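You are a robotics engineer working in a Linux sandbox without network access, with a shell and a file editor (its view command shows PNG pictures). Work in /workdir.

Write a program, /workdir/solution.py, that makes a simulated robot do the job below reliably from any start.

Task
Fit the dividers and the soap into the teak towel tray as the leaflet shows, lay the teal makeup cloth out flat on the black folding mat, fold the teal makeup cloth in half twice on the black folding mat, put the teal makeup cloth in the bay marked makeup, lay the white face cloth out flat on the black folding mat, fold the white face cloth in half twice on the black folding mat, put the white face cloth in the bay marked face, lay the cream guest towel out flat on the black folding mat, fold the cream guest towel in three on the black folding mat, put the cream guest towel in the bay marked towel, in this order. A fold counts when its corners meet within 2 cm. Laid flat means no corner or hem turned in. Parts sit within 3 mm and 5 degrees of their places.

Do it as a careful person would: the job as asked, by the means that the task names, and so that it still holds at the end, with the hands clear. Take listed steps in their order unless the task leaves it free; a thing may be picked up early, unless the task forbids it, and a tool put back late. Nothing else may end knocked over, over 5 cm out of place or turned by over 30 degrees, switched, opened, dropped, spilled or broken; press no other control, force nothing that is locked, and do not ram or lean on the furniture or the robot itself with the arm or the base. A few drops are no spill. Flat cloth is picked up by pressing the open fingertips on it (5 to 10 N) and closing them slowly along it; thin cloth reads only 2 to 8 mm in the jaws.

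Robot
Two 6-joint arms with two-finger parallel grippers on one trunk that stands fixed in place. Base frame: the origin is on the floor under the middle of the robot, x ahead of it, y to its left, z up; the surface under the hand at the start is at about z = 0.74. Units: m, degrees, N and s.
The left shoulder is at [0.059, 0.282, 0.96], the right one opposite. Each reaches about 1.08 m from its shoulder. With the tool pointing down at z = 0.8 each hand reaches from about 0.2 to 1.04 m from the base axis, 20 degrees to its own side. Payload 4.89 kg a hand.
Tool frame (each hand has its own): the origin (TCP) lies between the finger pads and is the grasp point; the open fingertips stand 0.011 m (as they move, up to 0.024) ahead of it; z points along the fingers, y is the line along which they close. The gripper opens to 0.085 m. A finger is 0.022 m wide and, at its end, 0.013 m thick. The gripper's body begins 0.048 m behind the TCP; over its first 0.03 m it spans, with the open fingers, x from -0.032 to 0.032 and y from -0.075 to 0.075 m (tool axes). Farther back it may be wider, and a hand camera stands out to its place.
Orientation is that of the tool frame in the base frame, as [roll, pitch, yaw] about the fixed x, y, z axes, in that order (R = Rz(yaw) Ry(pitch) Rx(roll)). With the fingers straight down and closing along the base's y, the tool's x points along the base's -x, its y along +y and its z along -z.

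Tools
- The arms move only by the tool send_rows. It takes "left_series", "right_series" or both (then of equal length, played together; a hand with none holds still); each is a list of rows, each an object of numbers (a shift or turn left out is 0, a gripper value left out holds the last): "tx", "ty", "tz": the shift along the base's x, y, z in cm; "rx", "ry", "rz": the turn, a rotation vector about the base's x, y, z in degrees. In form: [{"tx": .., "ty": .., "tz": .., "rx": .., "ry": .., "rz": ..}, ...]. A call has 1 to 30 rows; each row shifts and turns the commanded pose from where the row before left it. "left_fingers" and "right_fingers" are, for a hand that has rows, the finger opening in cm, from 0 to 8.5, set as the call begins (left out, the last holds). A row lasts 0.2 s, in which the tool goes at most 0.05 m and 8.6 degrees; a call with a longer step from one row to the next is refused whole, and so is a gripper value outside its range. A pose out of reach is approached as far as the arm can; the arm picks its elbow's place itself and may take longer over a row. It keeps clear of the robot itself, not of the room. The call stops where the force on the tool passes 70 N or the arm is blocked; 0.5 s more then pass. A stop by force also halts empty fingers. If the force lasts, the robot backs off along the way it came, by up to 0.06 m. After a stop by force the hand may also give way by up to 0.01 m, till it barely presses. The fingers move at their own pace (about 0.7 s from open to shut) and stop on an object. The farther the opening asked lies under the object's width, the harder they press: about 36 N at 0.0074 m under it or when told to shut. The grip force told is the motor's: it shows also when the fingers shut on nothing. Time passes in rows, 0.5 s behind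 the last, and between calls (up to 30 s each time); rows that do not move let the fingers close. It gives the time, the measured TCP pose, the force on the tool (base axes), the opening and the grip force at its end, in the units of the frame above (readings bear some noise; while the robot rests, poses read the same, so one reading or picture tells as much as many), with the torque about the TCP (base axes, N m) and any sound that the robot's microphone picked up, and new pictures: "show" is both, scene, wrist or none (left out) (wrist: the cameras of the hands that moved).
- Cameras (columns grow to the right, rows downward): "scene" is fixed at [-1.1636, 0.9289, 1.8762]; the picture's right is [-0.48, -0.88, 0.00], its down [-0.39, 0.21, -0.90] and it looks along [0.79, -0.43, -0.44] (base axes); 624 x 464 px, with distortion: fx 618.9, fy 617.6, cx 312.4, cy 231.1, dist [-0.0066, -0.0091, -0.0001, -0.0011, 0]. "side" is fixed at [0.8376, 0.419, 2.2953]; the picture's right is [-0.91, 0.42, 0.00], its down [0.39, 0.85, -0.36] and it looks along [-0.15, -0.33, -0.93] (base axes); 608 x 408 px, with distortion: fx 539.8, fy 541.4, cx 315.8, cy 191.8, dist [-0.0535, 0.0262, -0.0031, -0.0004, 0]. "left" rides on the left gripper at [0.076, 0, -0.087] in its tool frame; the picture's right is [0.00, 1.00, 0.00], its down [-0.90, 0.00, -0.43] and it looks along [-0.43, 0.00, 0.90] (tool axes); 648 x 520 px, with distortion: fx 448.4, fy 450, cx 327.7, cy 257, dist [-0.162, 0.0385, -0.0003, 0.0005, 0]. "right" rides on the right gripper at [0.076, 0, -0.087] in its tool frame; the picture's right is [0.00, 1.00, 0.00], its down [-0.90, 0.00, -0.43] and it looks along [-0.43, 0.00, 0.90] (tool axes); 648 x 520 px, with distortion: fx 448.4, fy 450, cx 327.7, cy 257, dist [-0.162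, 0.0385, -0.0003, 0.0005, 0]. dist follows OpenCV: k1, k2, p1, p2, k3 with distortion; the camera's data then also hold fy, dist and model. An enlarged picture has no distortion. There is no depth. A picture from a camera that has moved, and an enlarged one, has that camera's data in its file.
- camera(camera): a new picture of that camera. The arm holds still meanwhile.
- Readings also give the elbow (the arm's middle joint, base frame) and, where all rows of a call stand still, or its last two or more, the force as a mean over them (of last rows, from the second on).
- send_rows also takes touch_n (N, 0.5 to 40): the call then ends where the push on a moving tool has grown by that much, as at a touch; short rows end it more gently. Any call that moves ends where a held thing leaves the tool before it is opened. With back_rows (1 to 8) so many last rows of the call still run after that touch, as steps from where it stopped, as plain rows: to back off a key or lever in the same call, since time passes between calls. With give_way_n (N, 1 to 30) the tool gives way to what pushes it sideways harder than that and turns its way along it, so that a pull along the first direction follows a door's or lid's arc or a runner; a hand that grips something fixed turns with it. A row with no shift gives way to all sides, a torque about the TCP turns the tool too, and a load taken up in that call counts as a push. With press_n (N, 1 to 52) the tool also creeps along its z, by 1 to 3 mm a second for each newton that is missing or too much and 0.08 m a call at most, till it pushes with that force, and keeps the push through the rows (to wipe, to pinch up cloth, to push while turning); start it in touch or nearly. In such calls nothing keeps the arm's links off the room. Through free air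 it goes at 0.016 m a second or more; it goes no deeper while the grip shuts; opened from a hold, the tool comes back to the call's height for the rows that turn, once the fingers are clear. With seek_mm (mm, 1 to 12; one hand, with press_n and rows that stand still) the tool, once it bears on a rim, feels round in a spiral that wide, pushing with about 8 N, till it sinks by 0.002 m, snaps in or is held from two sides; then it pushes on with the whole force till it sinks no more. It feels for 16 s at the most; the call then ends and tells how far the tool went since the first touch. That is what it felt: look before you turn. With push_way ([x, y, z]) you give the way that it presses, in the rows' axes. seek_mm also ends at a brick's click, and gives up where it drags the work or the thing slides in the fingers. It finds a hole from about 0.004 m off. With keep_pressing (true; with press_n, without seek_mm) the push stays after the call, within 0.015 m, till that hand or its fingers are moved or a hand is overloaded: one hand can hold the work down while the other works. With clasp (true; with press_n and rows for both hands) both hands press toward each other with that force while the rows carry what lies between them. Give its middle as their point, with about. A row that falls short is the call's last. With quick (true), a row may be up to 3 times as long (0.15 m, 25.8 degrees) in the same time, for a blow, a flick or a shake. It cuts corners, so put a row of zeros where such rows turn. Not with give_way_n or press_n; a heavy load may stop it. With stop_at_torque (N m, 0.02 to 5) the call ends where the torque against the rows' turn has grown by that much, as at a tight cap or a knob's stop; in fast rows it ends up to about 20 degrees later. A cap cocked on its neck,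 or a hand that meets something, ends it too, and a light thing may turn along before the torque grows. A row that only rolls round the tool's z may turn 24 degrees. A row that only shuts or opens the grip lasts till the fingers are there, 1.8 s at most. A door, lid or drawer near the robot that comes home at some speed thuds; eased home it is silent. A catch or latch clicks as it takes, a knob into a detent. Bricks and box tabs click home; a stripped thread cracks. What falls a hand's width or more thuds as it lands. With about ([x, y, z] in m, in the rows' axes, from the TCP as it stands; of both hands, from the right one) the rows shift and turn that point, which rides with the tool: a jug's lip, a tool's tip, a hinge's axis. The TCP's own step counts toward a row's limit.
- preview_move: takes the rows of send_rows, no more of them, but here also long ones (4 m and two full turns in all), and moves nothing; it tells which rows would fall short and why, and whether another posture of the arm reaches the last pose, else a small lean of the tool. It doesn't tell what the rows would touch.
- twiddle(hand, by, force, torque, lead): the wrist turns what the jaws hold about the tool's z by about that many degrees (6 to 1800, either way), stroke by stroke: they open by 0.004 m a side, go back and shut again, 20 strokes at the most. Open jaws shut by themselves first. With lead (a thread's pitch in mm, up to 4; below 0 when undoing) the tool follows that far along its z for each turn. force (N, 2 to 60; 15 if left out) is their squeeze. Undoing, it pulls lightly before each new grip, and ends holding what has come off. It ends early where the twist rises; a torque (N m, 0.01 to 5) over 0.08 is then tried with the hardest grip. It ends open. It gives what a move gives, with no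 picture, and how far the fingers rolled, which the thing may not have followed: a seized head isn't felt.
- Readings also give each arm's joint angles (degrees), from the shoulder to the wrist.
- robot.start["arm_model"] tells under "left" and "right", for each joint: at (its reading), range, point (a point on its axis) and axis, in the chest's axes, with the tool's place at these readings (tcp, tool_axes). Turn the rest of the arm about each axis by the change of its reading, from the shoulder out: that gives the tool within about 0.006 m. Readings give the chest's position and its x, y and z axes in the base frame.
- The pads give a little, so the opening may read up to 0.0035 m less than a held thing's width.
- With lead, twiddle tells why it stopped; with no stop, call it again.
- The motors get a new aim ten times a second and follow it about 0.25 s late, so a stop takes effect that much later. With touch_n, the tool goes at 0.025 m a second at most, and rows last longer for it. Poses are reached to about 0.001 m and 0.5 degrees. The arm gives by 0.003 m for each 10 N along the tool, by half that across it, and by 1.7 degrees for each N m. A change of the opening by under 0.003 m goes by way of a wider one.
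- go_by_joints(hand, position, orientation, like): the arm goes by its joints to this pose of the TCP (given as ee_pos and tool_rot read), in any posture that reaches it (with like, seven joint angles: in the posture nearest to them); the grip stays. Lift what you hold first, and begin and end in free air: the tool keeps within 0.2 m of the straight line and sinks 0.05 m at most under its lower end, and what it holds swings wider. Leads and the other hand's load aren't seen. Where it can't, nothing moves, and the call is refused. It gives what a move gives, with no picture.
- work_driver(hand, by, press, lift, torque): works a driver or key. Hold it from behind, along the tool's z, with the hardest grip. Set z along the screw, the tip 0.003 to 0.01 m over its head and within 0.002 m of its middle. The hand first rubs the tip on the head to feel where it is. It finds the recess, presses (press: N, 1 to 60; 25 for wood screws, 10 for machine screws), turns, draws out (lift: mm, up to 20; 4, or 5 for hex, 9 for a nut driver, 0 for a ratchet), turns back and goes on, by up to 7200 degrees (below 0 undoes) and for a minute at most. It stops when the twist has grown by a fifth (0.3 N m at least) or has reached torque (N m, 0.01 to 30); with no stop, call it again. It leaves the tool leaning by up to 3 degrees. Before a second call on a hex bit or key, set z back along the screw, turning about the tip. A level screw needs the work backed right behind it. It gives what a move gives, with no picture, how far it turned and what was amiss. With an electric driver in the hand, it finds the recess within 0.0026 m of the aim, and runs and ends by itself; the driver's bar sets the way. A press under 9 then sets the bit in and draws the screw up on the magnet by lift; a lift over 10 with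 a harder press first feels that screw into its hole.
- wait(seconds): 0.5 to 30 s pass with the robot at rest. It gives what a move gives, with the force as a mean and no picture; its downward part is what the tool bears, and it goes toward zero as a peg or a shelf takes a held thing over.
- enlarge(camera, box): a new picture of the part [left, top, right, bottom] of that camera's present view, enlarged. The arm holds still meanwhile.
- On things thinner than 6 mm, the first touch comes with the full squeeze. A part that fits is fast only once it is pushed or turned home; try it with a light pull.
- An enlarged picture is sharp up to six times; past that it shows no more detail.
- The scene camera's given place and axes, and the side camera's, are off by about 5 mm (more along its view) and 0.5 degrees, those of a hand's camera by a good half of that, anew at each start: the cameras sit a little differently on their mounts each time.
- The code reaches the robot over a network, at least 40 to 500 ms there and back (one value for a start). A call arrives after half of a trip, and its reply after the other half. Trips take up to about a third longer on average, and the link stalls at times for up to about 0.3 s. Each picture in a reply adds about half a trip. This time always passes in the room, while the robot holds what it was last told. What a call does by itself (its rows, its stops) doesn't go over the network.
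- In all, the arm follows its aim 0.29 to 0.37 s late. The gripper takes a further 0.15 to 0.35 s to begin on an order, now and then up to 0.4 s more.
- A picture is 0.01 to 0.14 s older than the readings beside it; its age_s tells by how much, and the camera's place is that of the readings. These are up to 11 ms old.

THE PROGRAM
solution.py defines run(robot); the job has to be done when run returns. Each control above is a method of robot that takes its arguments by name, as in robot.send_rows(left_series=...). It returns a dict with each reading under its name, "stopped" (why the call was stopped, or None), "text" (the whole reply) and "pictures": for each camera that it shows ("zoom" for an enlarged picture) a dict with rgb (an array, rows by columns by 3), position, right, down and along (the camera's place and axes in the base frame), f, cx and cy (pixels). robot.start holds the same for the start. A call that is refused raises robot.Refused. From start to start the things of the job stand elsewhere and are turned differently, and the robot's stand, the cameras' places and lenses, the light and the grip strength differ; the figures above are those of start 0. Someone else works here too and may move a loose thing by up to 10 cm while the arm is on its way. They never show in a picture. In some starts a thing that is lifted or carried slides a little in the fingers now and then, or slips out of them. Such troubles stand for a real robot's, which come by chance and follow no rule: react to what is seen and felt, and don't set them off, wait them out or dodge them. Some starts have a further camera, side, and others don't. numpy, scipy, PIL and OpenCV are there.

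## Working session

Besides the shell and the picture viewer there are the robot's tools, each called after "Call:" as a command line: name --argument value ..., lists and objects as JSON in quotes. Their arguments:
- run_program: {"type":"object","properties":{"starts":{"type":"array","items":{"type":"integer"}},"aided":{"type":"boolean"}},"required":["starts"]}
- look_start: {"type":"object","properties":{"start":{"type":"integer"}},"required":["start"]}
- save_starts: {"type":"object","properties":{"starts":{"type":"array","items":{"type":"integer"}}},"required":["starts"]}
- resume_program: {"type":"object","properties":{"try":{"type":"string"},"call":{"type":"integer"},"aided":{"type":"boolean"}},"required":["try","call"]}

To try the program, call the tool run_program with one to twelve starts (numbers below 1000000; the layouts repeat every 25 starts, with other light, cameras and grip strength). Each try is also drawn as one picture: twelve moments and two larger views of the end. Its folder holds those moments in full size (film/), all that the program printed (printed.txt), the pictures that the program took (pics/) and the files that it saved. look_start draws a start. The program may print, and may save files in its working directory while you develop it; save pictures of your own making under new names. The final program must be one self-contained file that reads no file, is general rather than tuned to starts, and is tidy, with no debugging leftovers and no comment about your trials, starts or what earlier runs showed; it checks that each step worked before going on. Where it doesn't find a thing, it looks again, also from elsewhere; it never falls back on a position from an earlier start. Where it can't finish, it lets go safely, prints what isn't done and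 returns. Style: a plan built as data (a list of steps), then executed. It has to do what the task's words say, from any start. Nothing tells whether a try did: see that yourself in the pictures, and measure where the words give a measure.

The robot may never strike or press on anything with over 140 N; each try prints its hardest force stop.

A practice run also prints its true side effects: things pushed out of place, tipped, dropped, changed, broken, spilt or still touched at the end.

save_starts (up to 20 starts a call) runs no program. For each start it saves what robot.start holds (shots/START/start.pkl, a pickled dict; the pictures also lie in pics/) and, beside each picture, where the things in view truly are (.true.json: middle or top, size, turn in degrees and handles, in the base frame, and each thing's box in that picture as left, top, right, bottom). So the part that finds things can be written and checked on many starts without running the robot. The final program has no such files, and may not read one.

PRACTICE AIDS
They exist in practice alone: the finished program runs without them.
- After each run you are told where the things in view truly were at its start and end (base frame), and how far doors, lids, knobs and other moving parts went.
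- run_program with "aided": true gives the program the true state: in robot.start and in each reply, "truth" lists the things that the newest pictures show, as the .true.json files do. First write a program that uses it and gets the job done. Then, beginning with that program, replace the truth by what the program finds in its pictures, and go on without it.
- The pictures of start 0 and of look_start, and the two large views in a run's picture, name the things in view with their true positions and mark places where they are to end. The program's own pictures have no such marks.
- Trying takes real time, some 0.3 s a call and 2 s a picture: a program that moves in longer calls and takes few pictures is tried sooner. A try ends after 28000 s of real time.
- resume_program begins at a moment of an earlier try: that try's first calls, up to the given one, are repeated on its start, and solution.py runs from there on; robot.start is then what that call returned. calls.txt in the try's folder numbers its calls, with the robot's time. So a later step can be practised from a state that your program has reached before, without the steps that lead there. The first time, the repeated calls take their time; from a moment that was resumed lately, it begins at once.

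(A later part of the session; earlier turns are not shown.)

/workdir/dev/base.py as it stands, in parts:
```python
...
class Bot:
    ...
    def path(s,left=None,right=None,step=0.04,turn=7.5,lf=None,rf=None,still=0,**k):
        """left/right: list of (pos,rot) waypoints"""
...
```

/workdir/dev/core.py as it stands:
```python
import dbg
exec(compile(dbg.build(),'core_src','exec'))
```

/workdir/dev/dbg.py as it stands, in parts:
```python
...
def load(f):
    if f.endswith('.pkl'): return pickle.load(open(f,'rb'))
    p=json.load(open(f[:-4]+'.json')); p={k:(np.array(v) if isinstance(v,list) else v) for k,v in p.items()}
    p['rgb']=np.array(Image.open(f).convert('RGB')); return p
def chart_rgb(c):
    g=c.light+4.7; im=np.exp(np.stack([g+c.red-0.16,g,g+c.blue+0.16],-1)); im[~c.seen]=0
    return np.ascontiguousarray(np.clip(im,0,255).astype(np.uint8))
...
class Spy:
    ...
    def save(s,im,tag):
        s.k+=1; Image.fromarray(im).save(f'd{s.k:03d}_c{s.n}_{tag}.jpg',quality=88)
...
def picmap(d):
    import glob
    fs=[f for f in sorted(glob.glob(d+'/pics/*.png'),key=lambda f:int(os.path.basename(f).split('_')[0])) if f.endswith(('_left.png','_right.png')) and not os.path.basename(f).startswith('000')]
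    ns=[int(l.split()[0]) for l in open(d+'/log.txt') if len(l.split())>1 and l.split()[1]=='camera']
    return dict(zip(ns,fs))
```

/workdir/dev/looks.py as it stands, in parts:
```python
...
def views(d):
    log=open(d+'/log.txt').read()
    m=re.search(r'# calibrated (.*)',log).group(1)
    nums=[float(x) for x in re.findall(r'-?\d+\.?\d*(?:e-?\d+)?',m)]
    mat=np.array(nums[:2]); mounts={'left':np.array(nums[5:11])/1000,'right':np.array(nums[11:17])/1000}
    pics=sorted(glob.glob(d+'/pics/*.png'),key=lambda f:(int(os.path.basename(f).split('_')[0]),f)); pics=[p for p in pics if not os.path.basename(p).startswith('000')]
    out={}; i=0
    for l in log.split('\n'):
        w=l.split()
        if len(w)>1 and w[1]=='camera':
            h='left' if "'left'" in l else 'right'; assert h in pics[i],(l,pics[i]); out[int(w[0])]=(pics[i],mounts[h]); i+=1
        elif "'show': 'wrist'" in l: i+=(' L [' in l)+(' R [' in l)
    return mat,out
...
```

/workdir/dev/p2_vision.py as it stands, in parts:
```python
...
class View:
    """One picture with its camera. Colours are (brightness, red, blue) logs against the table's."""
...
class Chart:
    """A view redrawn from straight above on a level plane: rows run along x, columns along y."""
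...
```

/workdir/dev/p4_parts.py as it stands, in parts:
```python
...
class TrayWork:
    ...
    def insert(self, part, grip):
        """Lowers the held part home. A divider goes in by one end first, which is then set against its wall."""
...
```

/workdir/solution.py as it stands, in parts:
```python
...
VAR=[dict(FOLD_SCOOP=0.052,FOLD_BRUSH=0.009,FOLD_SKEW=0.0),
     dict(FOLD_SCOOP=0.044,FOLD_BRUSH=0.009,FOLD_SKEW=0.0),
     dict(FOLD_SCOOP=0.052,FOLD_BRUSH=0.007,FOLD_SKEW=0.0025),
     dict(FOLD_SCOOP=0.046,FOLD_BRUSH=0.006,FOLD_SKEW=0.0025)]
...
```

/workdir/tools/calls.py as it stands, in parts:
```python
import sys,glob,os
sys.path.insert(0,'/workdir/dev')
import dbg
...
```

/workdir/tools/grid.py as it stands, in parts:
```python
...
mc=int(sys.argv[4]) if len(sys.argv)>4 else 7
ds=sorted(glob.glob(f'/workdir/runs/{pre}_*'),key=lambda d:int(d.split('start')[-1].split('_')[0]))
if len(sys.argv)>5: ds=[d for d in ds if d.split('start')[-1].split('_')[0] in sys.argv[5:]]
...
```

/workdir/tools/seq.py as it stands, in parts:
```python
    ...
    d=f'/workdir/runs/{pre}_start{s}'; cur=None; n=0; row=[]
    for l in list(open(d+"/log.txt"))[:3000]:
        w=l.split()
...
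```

View /workdir/v/a.png

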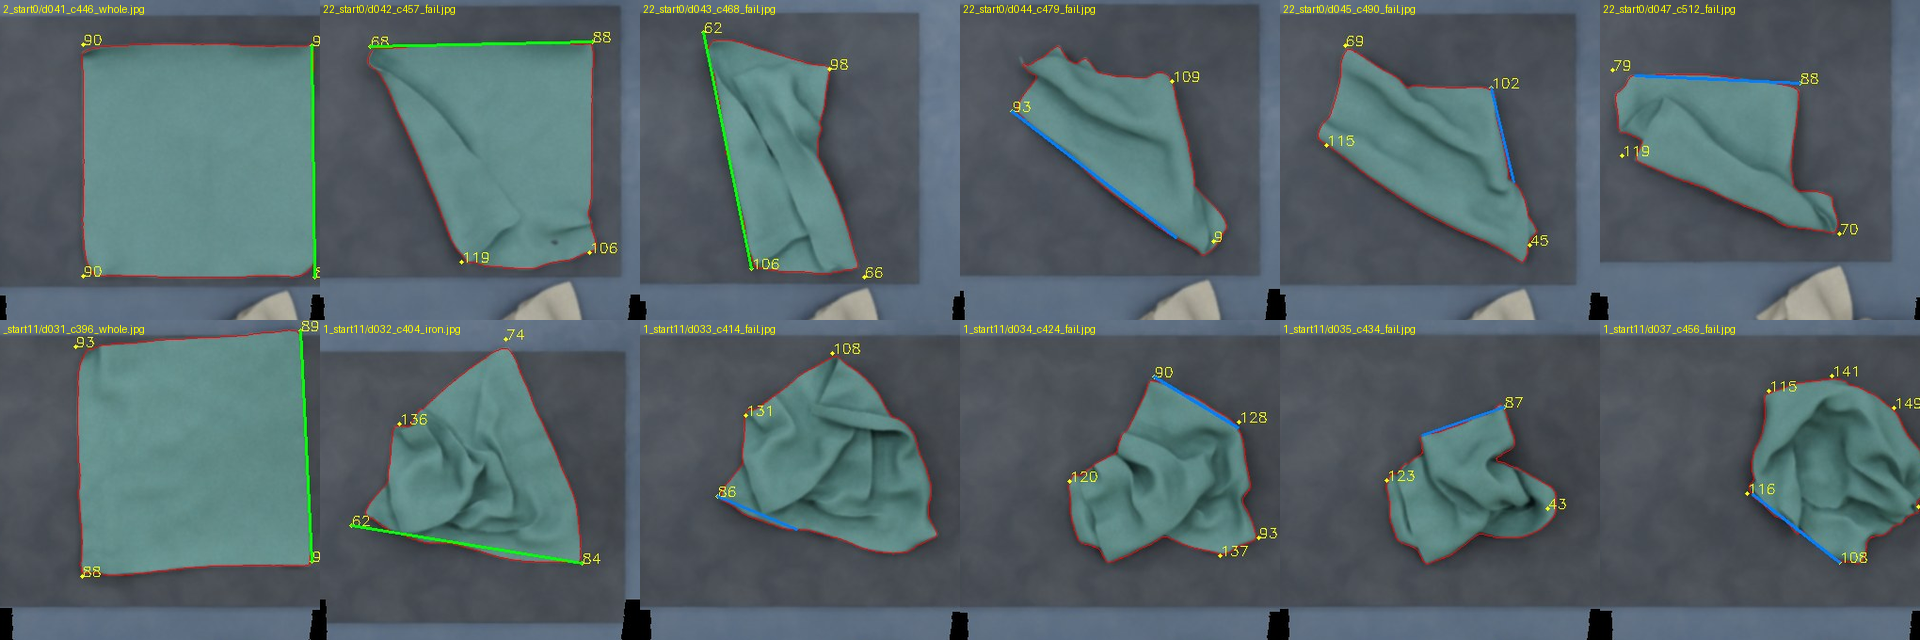

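```bash
cd /workdir; cat > /tmp/f3.py <<'EOF'
import sys,glob,os,re,pickle,numpy as np
sys.path.insert(0,'/workdir/dev')
import core,dbg
from core import *
pre=sys.argv[1]; S=lambda d:int(d.split('start')[-1].split('_')[0]); out=[]
for d in sorted(glob.glob(f'/workdir/runs/{pre}_*'),key=S):
    n=0; var=''; pm=dbg.picmap(d); seen=set()
    for l in open(d+'/log.txt'):
        w=l.split()
        if w and w[0].isdigit(): n=int(w[0])
        elif l.startswith('# VAR'): var=','.join(re.findall(r': ([\d.]+)',l)).replace('0.0','')
        elif l.startswith('# CLOTH'): cur=w[2]
        elif l.startswith('# calibrated'): v=[float(x) for x in re.findall(r'-?\d+\.?\d*(?:e-?\d+)?',l)]; mat=np.array(v[:2]); mounts={'left':np.array(v[5:11])/1000,'right':np.array(v[11:17])/1000}
        elif l.startswith('# tray'): tr=[float(x) for x in re.findall(r'-?[\d.]+(?:e-?\d+)?',l)[1:4]]
        elif l.startswith(('# FOLDED','# BAY','# ONCE')):
            f=glob.glob(f'{d}/d*_c{n}_*.jpg'); f=[x for x in f if '_Z' not in x]
            if f and n in pm:
                tag=f[0].split('_')[-1][:-4]; off=np.array([float(x) for x in l.split('[')[-1].strip(' ]\n').split()])/1000
                out.append(dict(s=S(d),n=n,var=var,cloth=cur,tag=tag,pic=pm[n],mount=mounts['left' if 'left' in pm[n] else 'right'],mat=mat,tray=tr,off=off))
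pickle.dump(out,open(f'/tmp/folds{pre}.pkl','wb')); print(len(out))
EOF
python /tmp/f3.py 022; cat > /tmp/f4.py <<'EOF'
import sys,pickle,numpy as np
sys.path.insert(0,'/workdir/dev')
import core,dbg
from core import *
from PIL import Image,ImageDraw
CL={'teal':TEAL,'white':WHITE,'cream':CREAM}
def chart(it,half=0.085,cell=0.0005):
    v=View(dbg.load(it['pic']),it['mount']); cl=CL[it['cloth']]
    mid=(Box(it['tray'][:2],it['tray'][2],0,0,0).at(*cl.bay) if it['tag']=='bay' else it['mat'])+it['off']
    return Chart(v,mid,(half,half),0.752 if it['tag']=='bay' else 0.747,cell)
if __name__=='__main__':
    A=pickle.load(open(f'/tmp/folds{sys.argv[1]}.pkl','rb')); pairs=[]
    for i,it in enumerate(A):
        if it['tag']=='bay': pairs.append((next(x for x in A[i::-1] if x['tag']=='fold2'),it))
    S=300; W=Image.new('RGB',(S*6,S*((len(pairs)*2+5)//6)))
    for i,it in enumerate(sum(map(list,pairs),[])):
        c=chart(it); g=c.light-ndimage.gaussian_filter(c.light,10); c.light=c.light+2*g
        im=Image.fromarray(dbg.chart_rgb(c)).resize((S,S),Image.LANCZOS); D=ImageDraw.Draw(im); D.text((3,3),f"s{it['s']} c{it['n']} {it['tag']} {it['var']}",fill=(255,255,0)); D.line((5,290,5+S*20/170,290),fill=(255,0,255),width=3); W.paste(im,(i%6*S,i//6*S))
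    W.save('/workdir/v/a.png'); print(W.size)
EOF
python /tmp/f4.py 022
```

```text
152Traceback (most recent call last):
    fh = fp.fileno()
         ^^^^^^^^^
AttributeError: '_idat' object has no attribute 'fileno'

During handling of the above exception, another exception occurred:

Traceback (most recent call last):
  File "/tmp/f4.py", line 19, in <module>
    W.save('/workdir/v/a.png'); print(W.size)
    ~~~~~~^^^^^^^^^^^^^^^^^^^^
ValueError: cannot write empty image
```

View /workdir/v/a.png

```bash
cd /workdir; ls; ls dev tools; wc -l dev/*; cat solution.py
```

```text
dev
pics
runs
shots
solution.py
start0
tools
v
dev:
__pycache__
base.py
core.py
dbg.py
driver.txt
driver017.txt
driver021.txt
fake.py
looks.py
off.py
old_p2.txt
old_p4e.txt
old_p5.txt
old_p5b.txt
old_p5c.txt
old_p5d.txt
old_p5e.txt
old_p5f.txt
p1_motion.py
p2_vision.py
p3_eyes.py
p4_parts.py
p5_cloth.py
p6_plan.py
replay.py
truth.py
vis.py

tools:
calls.py
crop.py
grid.py
hems.py
last.sh
mont.py
near.py
near2.py
pair.py
seq.py
states.sh
summ.py
tab.py
      0 dev/__pycache__
    101 dev/base.py
      2 dev/core.py
    110 dev/dbg.py
     42 dev/driver.txt
     27 dev/driver017.txt
     37 dev/driver021.txt
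     24 dev/fake.py
     20 dev/looks.py
     16 dev/off.py
    292 dev/old_p2.txt
    317 dev/old_p4e.txt
    180 dev/old_p5.txt
    298 dev/old_p5b.txt
    467 dev/old_p5c.txt
    555 dev/old_p5d.txt
    591 dev/old_p5e.txt
    591 dev/old_p5f.txt
    328 dev/p1_motion.py
    326 dev/p2_vision.py
     71 dev/p3_eyes.py
    364 dev/p4_parts.py
    587 dev/p5_cloth.py
     55 dev/p6_plan.py
      9 dev/replay.py
      6 dev/truth.py
     12 dev/vis.py
   5428 total
import sys,os; sys.path.insert(0,'/workdir/dev')
import core,dbg,numpy as np,traceback
STARTS=[0,1,2,3,4,6,7,9,11,14,15,19]
VAR=[dict(FOLD_SCOOP=0.052,FOLD_BRUSH=0.009,FOLD_SKEW=0.0),
     dict(FOLD_SCOOP=0.044,FOLD_BRUSH=0.009,FOLD_SKEW=0.0),
     dict(FOLD_SCOOP=0.052,FOLD_BRUSH=0.007,FOLD_SKEW=0.0025),
     dict(FOLD_SCOOP=0.046,FOLD_BRUSH=0.006,FOLD_SKEW=0.0025)]
def run(robot):
    spy=dbg.Spy(robot); dbg.hook(core,spy); n=dbg.layout(); k=[STARTS.index(n) if n in STARTS else n]
    core.TIME_LIMIT=1650; S={}
    def say(*a): print(*a); spy.say('P',*a)
    core.print=say
    def scene(tag,p,half=0.14):
        c=spy.start['pictures']['scene']; d=np.asarray(p)-c['position']; z=d@c['along']
        u,v=c['cx']+c['f']*(d@c['right'])/z,c['cy']+c['f']*(d@c['down'])/z; r=max(c['f']*half/z,20); H,W=c['rgb'].shape[:2]
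        box=[int(max(0,u-r)),int(max(0,v-r*0.8)),int(min(W,u+r)),int(min(H,v+r*0.8))]
        try: spy.save(spy.enlarge(camera='scene',box=box)['pictures']['zoom']['rgb'],'Z'+tag)
        except Exception as x: spy.say('nozoom',repr(x)[:80])
    def snap(tag,*args):
        if tag is None: dbg.TAG[0]=args[0]; return
        if tag=='begin': S['a'],S['e'],S['t'],S['c']=args; return
        if tag=='failed':
            if not isinstance(args[0],core.Trouble): spy.say('EXC',traceback.format_exc())
            return
        if os.environ.get('FAKE'): return
        if tag=='short':
            try: spy.say('PREVIEW',spy._r.preview_move(**{k:v for k,v in args[0].items() if 'series' in k})['text'][:500].replace('\n',' '))
            except Exception as x: spy.say('nopreview',repr(x)[:80])
        if tag=='inspect' and dbg.TAG[0]!='pick':
            cloth,mid=args; e=S['e']; h=S['c'].better_hand
            scene('folded',np.append(mid,0.745),0.1 if cloth is not core.CREAM else 0.16)
            if cloth is not core.CREAM:
                try: spy.save(e.view(h,mid-(0.02,0),0.24,-40*core.SIDE[h],core.MAT,40).rgb,'inspect')
                except core.Trouble as x: spy.say('noinspect',x)
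        if tag=='bay': scene('bay',np.append(args[0],0.75),0.11 if args[1] is not core.CREAM else 0.16)
    core.snap=snap
    half,lay=core.ClothWork.fold_in_half,core.ClothWork.lay_flat
    def fold(w,cloth):
        v=VAR[k[0]%len(VAR)]; k[0]+=1; core.__dict__.update(v); spy.say('VAR',v); dbg.TAG[0]='flat'; return half(w,cloth)
    def flat(w,cloth): dbg.TAG[0]='heap'; spy.say('CLOTH',cloth.name); return lay(w,cloth)
    core.ClothWork.fold_in_half,core.ClothWork.lay_flat=fold,flat
    dbg.guarded(spy,lambda: core.run(spy))wc: dev/__pycache__: Is a directory
```

```bash
cd /workdir; cat dev/p1_motion*; cat dev/core.py
```

```text
"""Fits the dividers and the soap into the towel tray, then lays flat, folds and puts away three cloths.

Everything is found with the hand cameras. The plan is a list of steps; each step checks its own result,
and one that fails is tried again, for a cloth from laying it flat."""

import contextlib
import itertools
from collections import Counter, namedtuple

import cv2
import numpy as np
from scipy import ndimage, optimize, spatial
from scipy.spatial.transform import Rotation

HANDS = ("left", "right")
SIDE = {"left": 1, "right": -1}
OTHER = {"left": "right", "right": "left"}

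# The robot (m).
TIP = 0.024                                  # shut fingertips ahead of the TCP
WRIST = 0.242                                # wrist centre behind the TCP
ARM_LENGTH = 0.805                           # usable distance from shoulder to first wrist joint
LENS = np.array([0.076, 0.0, -0.087])        # hand camera in the tool frame
WIDE = 0.085
TIME_LIMIT = 4000                            # s
LEANS = [s * t for t in (0, 2, 4, 6, 8, 10, 13, 16, 20, 24, 28, 32) for s in (1, -1)][1:]
FINGERS_DOWN = Rotation.from_euler("xyz", [180, 0, 180], degrees=True)


def note(*a):
    pass


def draw(*a, **k):
    pass


def snap(*a, **k):
    pass


class Trouble(Exception):
    """A move or a check went wrong; the step may be tried again."""


class Short(Trouble):
    """An arm did not get as far as it was told to."""


class Undone(Trouble):
    """A cloth has lost its shape and has to be laid flat again."""


class OutOfTime(Exception):
    """The job has taken so long that no further try is begun."""


# ---------------------------------------------------------------- geometry

def unit(v):
    return np.asarray(v, float) / max(np.linalg.norm(v), 1e-9)


def heading(v):
    return np.degrees(np.arctan2(v[1], v[0]))


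def way(angle):
    return np.array([np.cos(np.radians(angle)), np.sin(np.radians(angle))])


def across(v):
    return np.array([-v[1], v[0]])


def millimetres(lengths):
    return ", ".join(f"{1000 * length:.0f}" for length in lengths) + " mm"


def wrap(angle, period=360):
    return (angle + period / 2) % period - period / 2


def pose(xy, z, yaw=0.0, lean=(0.0, 0.0)):
    """Fingertip point, turn about the vertical and the level way the fingers lean (degrees).

    At yaw 0 the jaws close along y and the camera is on the robot's side of the hand."""
    return np.array([xy[0], xy[1], z, yaw, lean[0], lean[1]], float)


def shifted(q, xy=(0.0, 0.0), z=0.0):
    return q + pose(xy, z)


def rotation_of(q):
    return (Rotation.from_rotvec([q[5], -q[4], 0], degrees=True)
            * Rotation.from_euler("z", q[3], degrees=True) * FINGERS_DOWN)


def tcp_of(q):
    return q[:3] - rotation_of(q).apply([0, 0, TIP])


def edge_drop(q):
    """How much lower than the fingertips' middle their edge stands when the hand leans."""
    return 0.011 * np.sin(np.radians(np.linalg.norm(q[4:])))


def drawn_back(opening):
    """How far the fingertips draw back when the jaws open that wide."""
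    return 0.013 * (opening / WIDE) ** 2.5


def shoulder(hand):
    return np.array([0.06, 0.42 * SIDE[hand], 0.96])


def wrist_of(hand, q):
    """Wrist centre, second and first wrist joint, and the shoulder joint in the forearm's plane."""
    axis = rotation_of(q).apply([0, 0, 1])
    wrist = q[:3] - (WRIST + TIP) * axis
    out = (wrist - shoulder(hand))[:2]
    turn = heading(out) + SIDE[hand] * np.degrees(np.arcsin(min(1, 0.134 / np.linalg.norm(out))))
    normal = np.append(across(way(turn)), 0)
    second = wrist - 0.1 * unit(np.cross(axis, normal))
    return wrist, second, second + 0.134 * SIDE[hand] * normal, shoulder(hand)


def arm_stretch(hand, q):
    first, root = wrist_of(hand, q)[2:]
    return np.linalg.norm(first - root)


def arm_spheres(hand, q):
    """Rows of (x, y, z, radius) that roughly fill the hand, its camera and plug, the wrist and the forearm."""
    wrist, second, first, root = wrist_of(hand, q)
    half = (first - root) / 2
    up = unit(np.cross(half, np.cross([0, 0, 1], half)))
    elbow = root + half + up * np.sqrt(max(0, 0.41 ** 2 - half @ half))
    x, y, z = rotation_of(q).as_matrix().T
    body = q[:3] - 0.09 * z
    links = [(q[:3] - 0.01 * z, body, 0.016), (body - 0.04 * y, body + 0.04 * y, 0.03), (body, wrist - 0.02 * z, 0.042),
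             (body, tcp_of(q) + LENS[0] * x + LENS[2] * z, 0.028), (body - 0.034 * x, body - 0.034 * x - 0.05 * z, 0.016),
             (wrist, second, 0.055), (second, first, 0.055), (first, elbow, 0.05)]
    return np.vstack([np.c_[np.linspace(a, b, 7), np.full(7, radius)] for a, b, radius in links])


def gap_between(a, b):
    return (spatial.distance.cdist(a[:, :3], b[:, :3]) - a[:, 3:] - b[:, 3]).min()


def arm_gap(poses):
    """The room left between the two arms."""
    return gap_between(*(arm_spheres(h, poses[h]) for h in HANDS))


def wrist_roll(hand, q):
    """The angle of the arm's last joint."""
    wrist, second = wrist_of(hand, q)[:2]
    return q[3] + wrap(heading(rotation_of(q).inv().apply(second - wrist)) - q[3])


def in_reach(hand, q, length=ARM_LENGTH):
    return arm_stretch(hand, q) < length and abs(wrist_roll(hand, q)) < 168


def leaned(hand, q, along=None, length=ARM_LENGTH):
    """The pose, leaned just far enough to be in reach (away from the shoulder, or along a line)."""
    out = unit(q[:2] - shoulder(hand)[:2])
    step = out if along is None else along * np.sign(along @ out)
    q = q.copy()
    for _ in range(45):
        if arm_stretch(hand, q) < length:
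            break
        q[4:] += step
    return q


def paired(poses, lines=None, above=0.0):
    """Both poses, leaned as little as will keep them in reach and clear of each other.

    Each hand leans along its line only. The poses stay good that far above. None if no lean will do."""
    def usable(h, q):
        return in_reach(h, q) and in_reach(h, shifted(q, z=above))

    if all(usable(h, q) for h, q in poses.items()) and arm_gap(poses) > 0.015:
        return poses
    apart = unit(poses["left"][:2] - poses["right"][:2])
    choices = []
    for h in HANDS:
        ways = [lines[h]] if lines else [apart, unit(poses[h][:2] - shoulder(h)[:2])]
        tried = [(t * t, poses[h] + pose((0, 0), 0, 0, t * w)) for w in ways for t in LEANS]
        choices.append([(cost, q, arm_spheres(h, q)) for cost, q in tried if usable(h, q)])
    for left, right in sorted(itertools.product(*choices), key=lambda pair: pair[0][0] + pair[1][0]):
        if gap_between(left[2], right[2]) > 0.015:
            return {"left": left[1], "right": right[1]}


# ---------------------------------------------------------------- moving

class Arms:
    """Moves both hands through fingertip poses and keeps the newest readings."""

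    def __init__(self, robot):
        self.robot = robot
        self.reading = robot.start
        self.aim = {h: pose((0, 0), 0) for h in HANDS}
        for h in HANDS:
            self.aim[h] = self.measured(h)

    def call(self, name, **arguments):
        try:
            reply = getattr(self.robot, name)(**arguments)
        except self.robot.Refused as refusal:
            raise Trouble(f"{name} was refused: {refusal}")
        if "left_ee_pos" in reply:
            self.reading = reply
        return reply

    def tool(self, hand):
        return (np.array(self.reading[hand + "_ee_pos"]),
                Rotation.from_euler("xyz", self.reading[hand + "_tool_rot"], degrees=True))

    def measured(self, hand):
        tcp, turn = self.tool(hand)
        axis = turn.apply([0, 0, 1])
        lean = unit(axis[:2]) * np.degrees(np.arccos(np.clip(-axis[2], -1, 1)))
        upright = Rotation.from_rotvec([-lean[1], lean[0], 0], degrees=True) * turn
        yaw = heading(-upright.apply([1, 0, 0]))
        yaw = self.aim[hand][3] + wrap(yaw - self.aim[hand][3])
        tip = tcp + TIP * axis
        return pose(tip, tip[2], yaw, lean)

    def check_time(self):
        if self.reading["time_s"] > TIME_LIMIT:
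            raise OutOfTime("the job has taken too long")

    def width(self, hand):
        return self.reading[hand + "_grip_width"]

    def go(self, paths, speed=0.24, fingers=None, rest=0, **options):
        """Takes each hand through its list of poses, in step. Returns whether a touch ended it."""
        paths = {h: np.atleast_2d(p) for h, p in paths.items()}
        still = {h: (p == self.aim[h]).all() for h, p in paths.items()}
        track = {h: [self.aim[h] if still[h] else self.measured(h)] for h in paths}
        for i in range(max(len(p) for p in paths.values())):
            legs = {h: (track[h][-1], p[min(i, len(p) - 1)]) for h, p in paths.items()}
            count = 1
            for a, b in legs.values():
                turn = np.hypot(b[3] - a[3], np.linalg.norm(b[4:] - a[4:]))
                length = np.linalg.norm(b[:3] - a[:3])
                count = max(count, turn / 8, length / (0.2 * speed),
                            (length + TIP * np.radians(np.linalg.norm(b[4:] - a[4:]))) / 0.049)
            for h, (a, b) in legs.items():
                track[h] += list(np.linspace(a, b, int(np.ceil(count)) + 1)[1:])
        for poses in track.values():
            poses += [poses[-1]] * rest
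        total = len(next(iter(track.values()))) - 1
        size = int(np.ceil(total / np.ceil(total / 30)))
        for first in range(0, total, size):
            part = {h: poses[first:first + size + 1] for h, poses in track.items()}
            arguments = {h + "_series": [row_between(a, b) for a, b in zip(p, p[1:])] for h, p in part.items()}
            arguments.update({h + "_fingers": round(100 * w, 2) for h, w in (fingers or {}).items() if first == 0})
            stopped = self.call("send_rows", **arguments, **options)["stopped"]
            astray = False
            for h, p in part.items():
                self.aim[h] = p[-1]
                now = self.measured(h)
                off = np.linalg.norm(now[:3] - p[-1][:3]) > 0.012 or np.abs(now[3:] - p[-1][3:]).max() > 4
                if stopped or off or "press_n" in options:
                    self.aim[h] = now
                astray |= off and "press_n" not in options
            if stopped and "as much as was asked" in stopped:
                return True
            if stopped:
                raise Trouble(stopped)
            if astray:
                snap("short", arguments)
                raise Short("an arm fell short of its aim")
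        return False

    def travel(self, goals, **options):
        """A free move by the first route on which the arms keep clear of each other; tried higher up if it fails."""
        end = {**self.aim, **goals}
        for rise in (0, 0.08, 0.16):
            now = dict(self.aim)
            high = {h: leaned(h, pose(q, min(q[2] + rise, 1.1), q[3])) for h, q in now.items()} if rise else now
            wide = [{h: shifted(q[h], (-0.04, 0.13 * SIDE[h])) for h in HANDS} for q in (high, end)]
            routes = [[end], [{**high, "left": end["left"]}, end], [{**high, "right": end["right"]}, end],
                      [wide[1], end], [*wide, end]]

            def room(route):
                return min(arm_gap({h: a[h] + t * (b[h] - a[h]) for h in HANDS})
                           for a, b in zip([high] + route, route) for t in np.linspace(0.1, 1, 8))

            route = next((r for r in routes if room(r) > 0.015 + rise / 2), None) or max(routes, key=room)
            try:
                return self.go({h: [stop[h] for stop in [high] * bool(rise) + route] for h in HANDS}, **options)
            except Short:
                if rise > 0.1:
                    raise

    def settle(self, hand, q):
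        """Repeats a short move until the hand reads as standing just there."""
        for _ in range(4):
            self.go({hand: q + 1e-9 * (self.aim[hand] == q)}, speed=0.08, rest=1)
            miss = self.measured(hand) - q
            note("settle", 1000 * miss[:3], miss[3:])
            if np.abs(miss[:3]).max() < 0.0005 and np.abs(miss[3:]).max() < 0.2:
                break

    def clear_away(self):
        """Opens the hands and lifts them, as far as they will go."""
        with contextlib.suppress(Trouble):
            self.stay(HANDS, fingers={h: min(WIDE, self.width(h) + 0.015) for h in HANDS})
        for h, q in list(self.aim.items()):
            with contextlib.suppress(Trouble):
                self.go({h: leaned(h, shifted(q, z=max(0, 0.9 - q[2])))})

    def stay(self, hands, rows=1, **options):
        return self.go({h: self.aim[h] for h in hands}, rest=rows - 1, **options)


def row_between(a, b):
    shift = 100 * (tcp_of(b) - tcp_of(a))
    turn = (rotation_of(b) * rotation_of(a).inv()).as_rotvec(degrees=True)
    return {k: round(float(v), 4) for k, v in zip(("tx", "ty", "tz", "rx", "ry", "rz"), (*shift, *turn))}

import dbg
exec(compile(dbg.build(),'core_src','exec'))
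```

```bash
cd /workdir; cat dev/p6_plan*
```

```text
# ---------------------------------------------------------------- the plan

TRIES = 6

# A step's action takes its things and returns what it measured of the result.
Step = namedtuple("Step", "what action things", defaults=[()])


def make_plan(eyes, trays, cloths):
    twice = [("in half", cloths.fold_in_half), ("in half again", cloths.fold_again)]
    in_three = [("in three", cloths.fold_in_three)]
    plan = [Step("find the mat and calibrate the hand cameras", eyes.calibrate)]
    plan += [Step(f"fit the {part.name}", trays.fit, (part,)) for part in (LONG, SHORT, SOAP)]
    for cloth, folds in ((TEAL, twice), (WHITE, twice), (CREAM, in_three)):
        plan += [Step(f"lay the {cloth.name} out flat", cloths.lay_flat, (cloth,)),
                 *(Step(f"fold the {cloth.name} {how}", fold, (cloth,)) for how, fold in folds),
                 Step(f"put the {cloth.name} in its bay", cloths.stow, (cloth,))]
    return plan + [Step("take the hands clear", eyes.park)]


def execute(plan, arms, recover):
    """Does the steps in their order and returns those that are left undone."""
    index, failures = 0, Counter()
    while index < len(plan) and max(failures.values(), default=0) < TRIES:
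        step = plan[index]
        try:
            arms.check_time()
            result = step.action(*step.things)
            print(f"{arms.reading['time_s']:.0f} s, done: {step.what}" + (f" ({result})" if result else ""))
            index += 1
        except OutOfTime as reason:
            print(f"Stopping: {reason}")
            break
        except (Trouble, ValueError, IndexError) as trouble:
            print(f"{arms.reading['time_s']:.0f} s, failed: {step.what}: {trouble}")
            snap("failed", trouble)
            failures[index] += 1
            recover()
            if isinstance(trouble, Undone):
                index = [s.things for s in plan].index(step.things)
    return plan[index:]


def run(robot):
    arms = Arms(robot)
    eyes = Eyes(arms)
    trays = TrayWork(arms, eyes)
    cloths = ClothWork(arms, eyes, trays)
    snap("begin", arms, eyes, trays, cloths)
    left = execute(make_plan(eyes, trays, cloths), arms, cloths.recover)
    if left:
        cloths.recover()
        print("Not done: " + "; ".join(step.what for step in left))
```

```bash
cd /workdir; cat dev/p5_cloth.py | head -300
```

```text
# ---------------------------------------------------------------- cloths

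X, Y = np.eye(2)
PRESS = 7                                    # push of the open fingertips on cloth (N)
BEYOND = 0.004                               # how far outside a hem the outer fingertip comes down
SHUT = 0.011                                 # the opening at which a scoop has gathered its fold
HELD = 0.0013                                # the jaws read less than this when they are empty
FOLD_SCOOP = 0.052                           # the opening that takes up two layers
STOW_SCOOP = 0.058                           # the opening that takes up a folded cloth
FOLD_BRUSH = 0.009
FOLD_SKEW = 0.0
MOST_EASE = 0.004                            # the most by which creases may blur the outline of a flat cloth

# A cloth's colour test, its size flat and folded, and the middle and half sizes of its bay in the tray's axes.
Cloth = namedtuple("Cloth", "name colour size folded bay bay_half")
TEAL = Cloth("teal makeup cloth", is_teal, (0.25, 0.25), (0.125, 0.125), (0.091, 0.076), (0.088, 0.079))
WHITE = Cloth("white face cloth", is_white, (0.25, 0.25), (0.125, 0.125), (-0.091, 0.076), (0.088, 0.079))
CREAM = Cloth("cream guest towel", is_cream, (0.25, 0.325), (0.247, 0.108), (0.031, -0.082), (0.148, 0.073))


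class Hem:
    """A stretch of outline that two hands could take, with the cloth to its left.

    full is the length of the cloth's side if the stretch runs from corner to corner.
    A hem without a worth is just a line between two outlying points."""

    def __init__(self, start, end, worth, full=None, blunt=(0, 0)):
        self.start, self.end, self.worth, self.full, self.blunt = start, end, worth, full, blunt
        self.length = np.linalg.norm(end - start)
        self.along = unit(end - start)
        self.inward = across(self.along)


def hems_of(blob, cloth):
    """Whole sides between two corners and straight runs from a square corner, the likeliest true hems first."""
    corners, hems = corners_of(blob), []
    for a, b in itertools.permutations(corners, 2):
        length = np.linalg.norm(b.point - a.point)
        full = min((side for side in cloth.size if side > length - 0.012), default=np.inf)
        if length < 0.85 * full or max(a.squareness, b.squareness) < 0.3 or max(a.angle, b.angle) > 135:
            continue
        depth = (stretch_of(blob.outline, a.index, b.index) - a.point) @ across(unit(b.point - a.point))
        if depth.min() > -0.013 and depth.max() < 0.035:
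            worth = 0.22 + 0.14 * (a.squareness + b.squareness) - 4 * abs(full - 0.004 - length) - 3 * np.abs(depth).mean()
            hems.append(Hem(a.point, b.point, worth, full, (a.blunt, b.blunt)))
    for c in corners:
        for step in (1, -1) if c.squareness > 0.25 else ():
            points = np.roll(blob.outline, -c.index, 0)[::step][int(2000 * c.blunt):int(1000 * max(cloth.size)) - 20] - c.point
            bent = (n for n in range(30, len(points), 3) if np.abs(points[:n] @ across(unit(points[n]))).max() > 0.008)
            end = points[next(bent, len(points)) - 12]
            if np.linalg.norm(end) > 0.09:
                worth = (0.04 + min(np.linalg.norm(end), 0.2)) * np.sqrt(c.squareness)
                hems.append(Hem(*(c.point, c.point + end)[::step], worth, None, (c.blunt, 0)[::step]))
    return sorted(hems, key=lambda hem: -hem.worth)


class Sheet:
    """A patch taken as four-cornered: its axes are those nearest to the base's x and y.

    blunt tells how far the outline stays short of each corner, dents how far each side bends."""

    def __init__(self, blob):
        self.blob, outline = blob, blob.outline
        frame = blob.rectangle()
        turn = wrap(heading(frame[1] - frame[0]), 90)
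        marks = [np.argmax(outline @ way(turn + 45 + 90 * k)) for k in range(4)]
        edges = [stretch_of(outline, a, b) for a, b in zip(marks, np.roll(marks, -1))]
        self.corners = outline[marks]
        self.dents = np.zeros(4)
        if min(map(len, edges)) > 50:
            lines = [Line(edge, 0.15) for edge in edges]
            self.corners = np.array([lines[k - 1].meet(lines[k]) for k in range(4)])
            self.dents = np.array([Line(edge[25:-25]).bend if len(edge) > 60 else 0 for edge in edges])
        self.blunt = spatial.distance.cdist(self.corners, outline).min(1)
        far_left, near_left, near_right, far_right = self.corners
        self.middle = self.corners.mean(0)
        spans = np.array([far_left + far_right - near_left - near_right, far_left + near_left - far_right - near_right]) / 2
        self.size = np.linalg.norm(spans, axis=1)
        self.x, self.y = map(unit, spans)
        self.sides = np.linalg.norm(np.roll(self.corners, -1, 0) - self.corners, axis=1)
        self.diagonals = np.linalg.norm(self.corners[:2] - self.corners[2:], axis=1)

    def measures(self, size, slack):
        return (np.abs(self.sides - np.tile(size, 2)) < np.resize(slack, 4)).all()

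    def is_spread(self, cloth, slack):
        return self.measures(np.subtract(cloth.size, 0.004), slack) and np.ptp(self.diagonals) < 1.5 * slack

    def is_flat(self, cloth, ease):
        return (self.is_spread(cloth, 0.009 + ease) and self.blob.area > (0.935 - 3 * ease) * np.prod(cloth.size)
                and self.blunt.max() < 0.008 + ease and self.dents.max() < 0.011 + ease)


def scoop_depth(opening):
    """How far inside the cloth's edge a scoop ends."""
    return opening - BEYOND - SHUT / 2


def station(middle, z, angle, lean=(0, 0), slack=0.003):
    """Where two hands hold a line of cloth: its middle, height and way, their lean and how slack they leave it."""
    return np.array([*middle, z, angle, *lean, slack])


class Hold:
    """Two hands on one line of cloth; angle is the way from the right hand to the left."""

    def __init__(self, middle, span, angle, twists):
        self.middle, self.span, self.angle, self.twists = middle, span, angle, twists

    def poses(self, at):
        half = way(at[3]) * (self.span - at[6]) / 2
        return {h: pose(at[:2] + SIDE[h] * half, at[2], at[3] + self.twists[h], at[4:6]) for h in HANDS}

    def leg(self, a, b, first, splits=2):
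        """Both hands' poses on the way from the first ones, at station a, to station b; None if there is no way."""
        last = paired(self.poses(b))
        if last:
            halfway = {h: (first[h] + last[h]) / 2 for h in HANDS}
            if arm_gap(halfway) > 0.008 and all(in_reach(h, halfway[h], 0.813) for h in HANDS):
                return [last]
            before = splits and self.leg(a, (a + b) / 2, first, splits - 1)
            after = before and self.leg((a + b) / 2, b, before[-1], splits - 1)
            return before + after if after else None

    def route(self, stations):
        """The poses at the grip, then the leg to each station; None if the arms can't pass through them all."""
        stations = [station(self.middle, MAT, self.angle, slack=0), *stations]
        both = self.poses(stations[0])
        route = [[paired(both, {h: way(q[3]) for h, q in both.items()}, 0.06)]]
        for a, b in zip(stations, stations[1:]):
            leg = route[-1][-1] and self.leg(a, b, route[-1][-1])
            if not leg:
                return None
            route.append(leg)
        return route


def best_route(a, b, stations_for):
    """The least strained way for two hands to take the points a and b and pass through the hold's stations.

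    The jaws close across the line between the points."""
    found = []
    for right, left in ((a, b), (b, a)):
        angle = wrap(heading(left - right) - 90) + 90
        for inward in ((0, 0), (180, 0), (0, 180)) if -20 < angle < 200 else ():
            hold = Hold((a + b) / 2, np.linalg.norm(b - a), angle, {"right": -inward[0], "left": inward[1] - 180})
            route = hold.route(stations_for(hold))
            if route:
                strain = sum(np.linalg.norm(q[4:]) for q in route[0][0].values()) + abs(angle - 90) / 2 + 0.05 * sum(inward)
                found.append((strain, hold, route))
                break
    if not found:
        raise Trouble("the two hands can't take the cloth there")
    return min(found, key=lambda option: option[0])[1:]


def tracks(legs):
    return {h: [both[h] for leg in legs for both in leg] for h in HANDS}


class ClothWork:
    """Lays cloths flat, folds them and puts them in their bays."""

    def __init__(self, arms, eyes, trays):
        self.arms, self.eyes, self.trays = arms, eyes, trays
        self.places, self.stowed, self.holding = {}, [], []
        self.last_move = self.led = None
        self.dice = np.random.default_rng(0)

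    @property
    def mat(self):
        return self.eyes.mat

    @property
    def tray(self):
        return self.trays.tray

    @property
    def better_hand(self):
        return "right" if self.mat[1] < 0.03 else "left"

    def lane(self, right, left):
        """A point on the mat within those limits of its middle, towards where both arms reach well."""
        return self.mat + Y * np.clip(0.4 * (0.03 - self.mat[1]), -right, left)

    def on_mat(self, sheet):
        return (np.abs(sheet.corners - self.mat) < MAT_HALF + 0.008).all()

    # -- looking

    def patch(self, chart, cloth):
        """The largest patch of the cloth's colour, leaving out the leaflet, the soap and the cloths in their bays."""
        tray = self.tray
        x, y = np.moveaxis(chart.xy - self.mat, -1, 0)
        room = chart.box(tray.middle, TRAY_HALF + 0.03, tray.yaw) & ~is_tray(chart)
        for middle, half in [(SOAP.seat, POCKET_HALF)] + [(other.bay, other.bay_half) for other in self.stowed]:
            room &= ~chart.box(tray.at(*middle), half, tray.yaw)
        room |= (x > -0.19) & (y > np.where(x < 0.33, -0.21, -0.1))
        blob = next(iter(chart.blobs(cloth.colour(chart) & room, 0.005)), None)
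        draw(chart, blob, cloth)
        return blob

    def look(self, cloth, distance=0.5):
        """The cloth's patch, sought where it was left and then all over the table."""
        areas = [self.mat + offset for offset in ((0.08, 0.33), (0.22, 0.08), (0, 0), (0, 0.5), (0.25, 0.45), (0.04, -0.33))]
        target = self.places[cloth] if cloth in self.places else areas.pop(0)
        for _ in range(10):
            view = self.eyes.view("left" if target[1] > -0.02 else "right", target, distance)
            blob = self.patch(Chart(view, target, (0.24, 0.36), MAT + 0.002), cloth)
            if blob and blob.whole:
                self.places[cloth] = blob.middle
                return blob
            if not blob and not areas:
                break
            target, distance = blob.middle if blob else areas.pop(0), 0.6
        raise Trouble(f"the {cloth.name} is not in sight")

    def seen_flat(self, cloth):
        sheet = Sheet(self.look(cloth))
        if not (self.on_mat(sheet) and sheet.is_flat(cloth, MOST_EASE + 0.002)):
            raise Undone("it no longer lies flat on the mat")
        return sheet

    def seen_halved(self, cloth):
        sheet = Sheet(self.look(cloth, 0.36))
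        note("ONCE", 1000 * sheet.sides, 1000 * sheet.diagonals, 1000 * sheet.dents, 1000 * sheet.blunt, sheet.blob.deepest_edge(), 1000 * (sheet.middle - self.mat))
        if not sheet.measures((0.247, 0.124), (0.012, 0.008)):
            raise Undone(f"folded once, its sides are {millimetres(sheet.sides)}")
        return sheet

    def seen_folded(self, cloth):
        sheet = Sheet(self.look(cloth, 0.24 + 0.5 * cloth.folded[0]))
        offset = sheet.blob.deepest_edge()
        note("FOLDED", 1000 * sheet.sides, 1000 * sheet.diagonals, 1000 * sheet.dents, 1000 * sheet.blunt, offset, 1000 * (sheet.middle - self.mat))
        snap("inspect", cloth, sheet.middle)
        if not sheet.measures(cloth.folded, 0.013) or offset > 0.02:
            raise Undone(f"folded, its sides are {millimetres(sheet.sides)} and its layers {millimetres([offset])} apart")
        return sheet

    # -- taking hold and letting go

    def clears_tray(self, q):
        knuckles = [q[:2] + s * 0.055 * way(q[3] + 90) - 0.05 * np.radians(q[4:]) for s in (1, -1)]
        return min(self.tray.distance(p) for p in knuckles) > 0.025

    def pinch(self, grips, opening, toward=np.zeros(2), tilt=0.0, scoop=0, least=HELD):
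        """Presses the open fingertips on the cloth and shuts them, so that the hands end in those poses.

        In a scoop, made in so many steps, the inner fingertip stays where it is and the outer one gathers up
        every layer of an edge. toward tells which side the cloth is on."""
        arms, hands = self.arms, list(grips)
        inward = {h: way(q[3] + 90) * np.sign(way(q[3] + 90) @ toward) for h, q in grips.items()}
        grips = {h: q + pose(-inward[h] * bool(scoop) * (opening - SHUT) / 2, edge_drop(q), 0, tilt * inward[h])
                 for h, q in grips.items()}
        goals = {h: self.eyes.parked(h, *grips.values()) for h in HANDS}
        goals.update({h: shifted(q, z=0.06) for h, q in grips.items()})
        arms.travel(goals, fingers={h: opening for h in grips})
        for _ in range(2):
            arms.go({h: shifted(q, z=0.005) for h, q in grips.items()}, speed=0.1)
            arms.stay(grips, 4, press_n=PRESS)
            widths = np.linspace(opening, SHUT, scoop + 1)
            for before, width in zip(widths, widths[1:]):
                arms.go({h: shifted(arms.aim[h], inward[h] * (before - width) / 2) for h in grips}, speed=0.012,
                        press_n=PRESS, fingers={h: width for h in grips})
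                if max(map(arms.width, grips)) > width + 0.012:
                    raise Trouble("a fingertip is caught")
            arms.stay(grips, 4, press_n=PRESS, fingers={h: 0 for h in grips})
            note("closed", [(h, arms.width(h), arms.reading[h + "_grasp_force"]) for h in grips])
            if max(map(arms.width, grips)) > 0.028:
                raise Trouble("the fingers did not shut on the cloth")
            weak = [h for h in grips if arms.reading[h + "_grasp_force"] < 18]
            if weak:
                arms.go({h: shifted(arms.aim[h], z=0.005) for h in weak},
                        fingers={h: max(0.0032, arms.width(h) + 0.0005) for h in weak})
                arms.stay(weak, fingers={h: 0 for h in weak})
            note("pinched", opening, [(h, arms.width(h), arms.reading[h + "_grasp_force"], round(np.linalg.norm(q[4:]))) for h, q in grips.items()])
            grips = {h: shifted(q, 0.005 * inward[h]) for h, q in grips.items() if arms.width(h) < least}
            if not grips:
                self.holding = hands
                return
            opening += 0.01
            arms.go({h: shifted(q, z=0.025) for h, q in grips.items()}, fingers={h: opening for h in grips}, rest=2)
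        raise Trouble("the pinch is empty")

    def release(self, opening):
        """Opens the hands that hold cloth, and tells which they are."""
        hands, self.holding = self.holding, []
        self.arms.stay(hands, fingers={h: opening for h in hands})
        return hands

    def rise(self, hands):
        self.arms.go({h: leaned(h, shifted(self.arms.aim[h], z=0.07)) for h in hands})

    def brush_out(self, forward, height, opening=0.05):
        """Lets go of a hem and strokes it forward with the rear fingertips, so that it unrolls."""
        low = {h: np.r_[q[:2], MAT + height + edge_drop(q) - drawn_back(opening), q[3:]] for h, q in self.arms.aim.items()}
        hands = self.release(opening)
        self.arms.go({h: [low[h], leaned(h, shifted(low[h], (opening + 0.015) * forward))] for h in hands}, speed=0.06)
```

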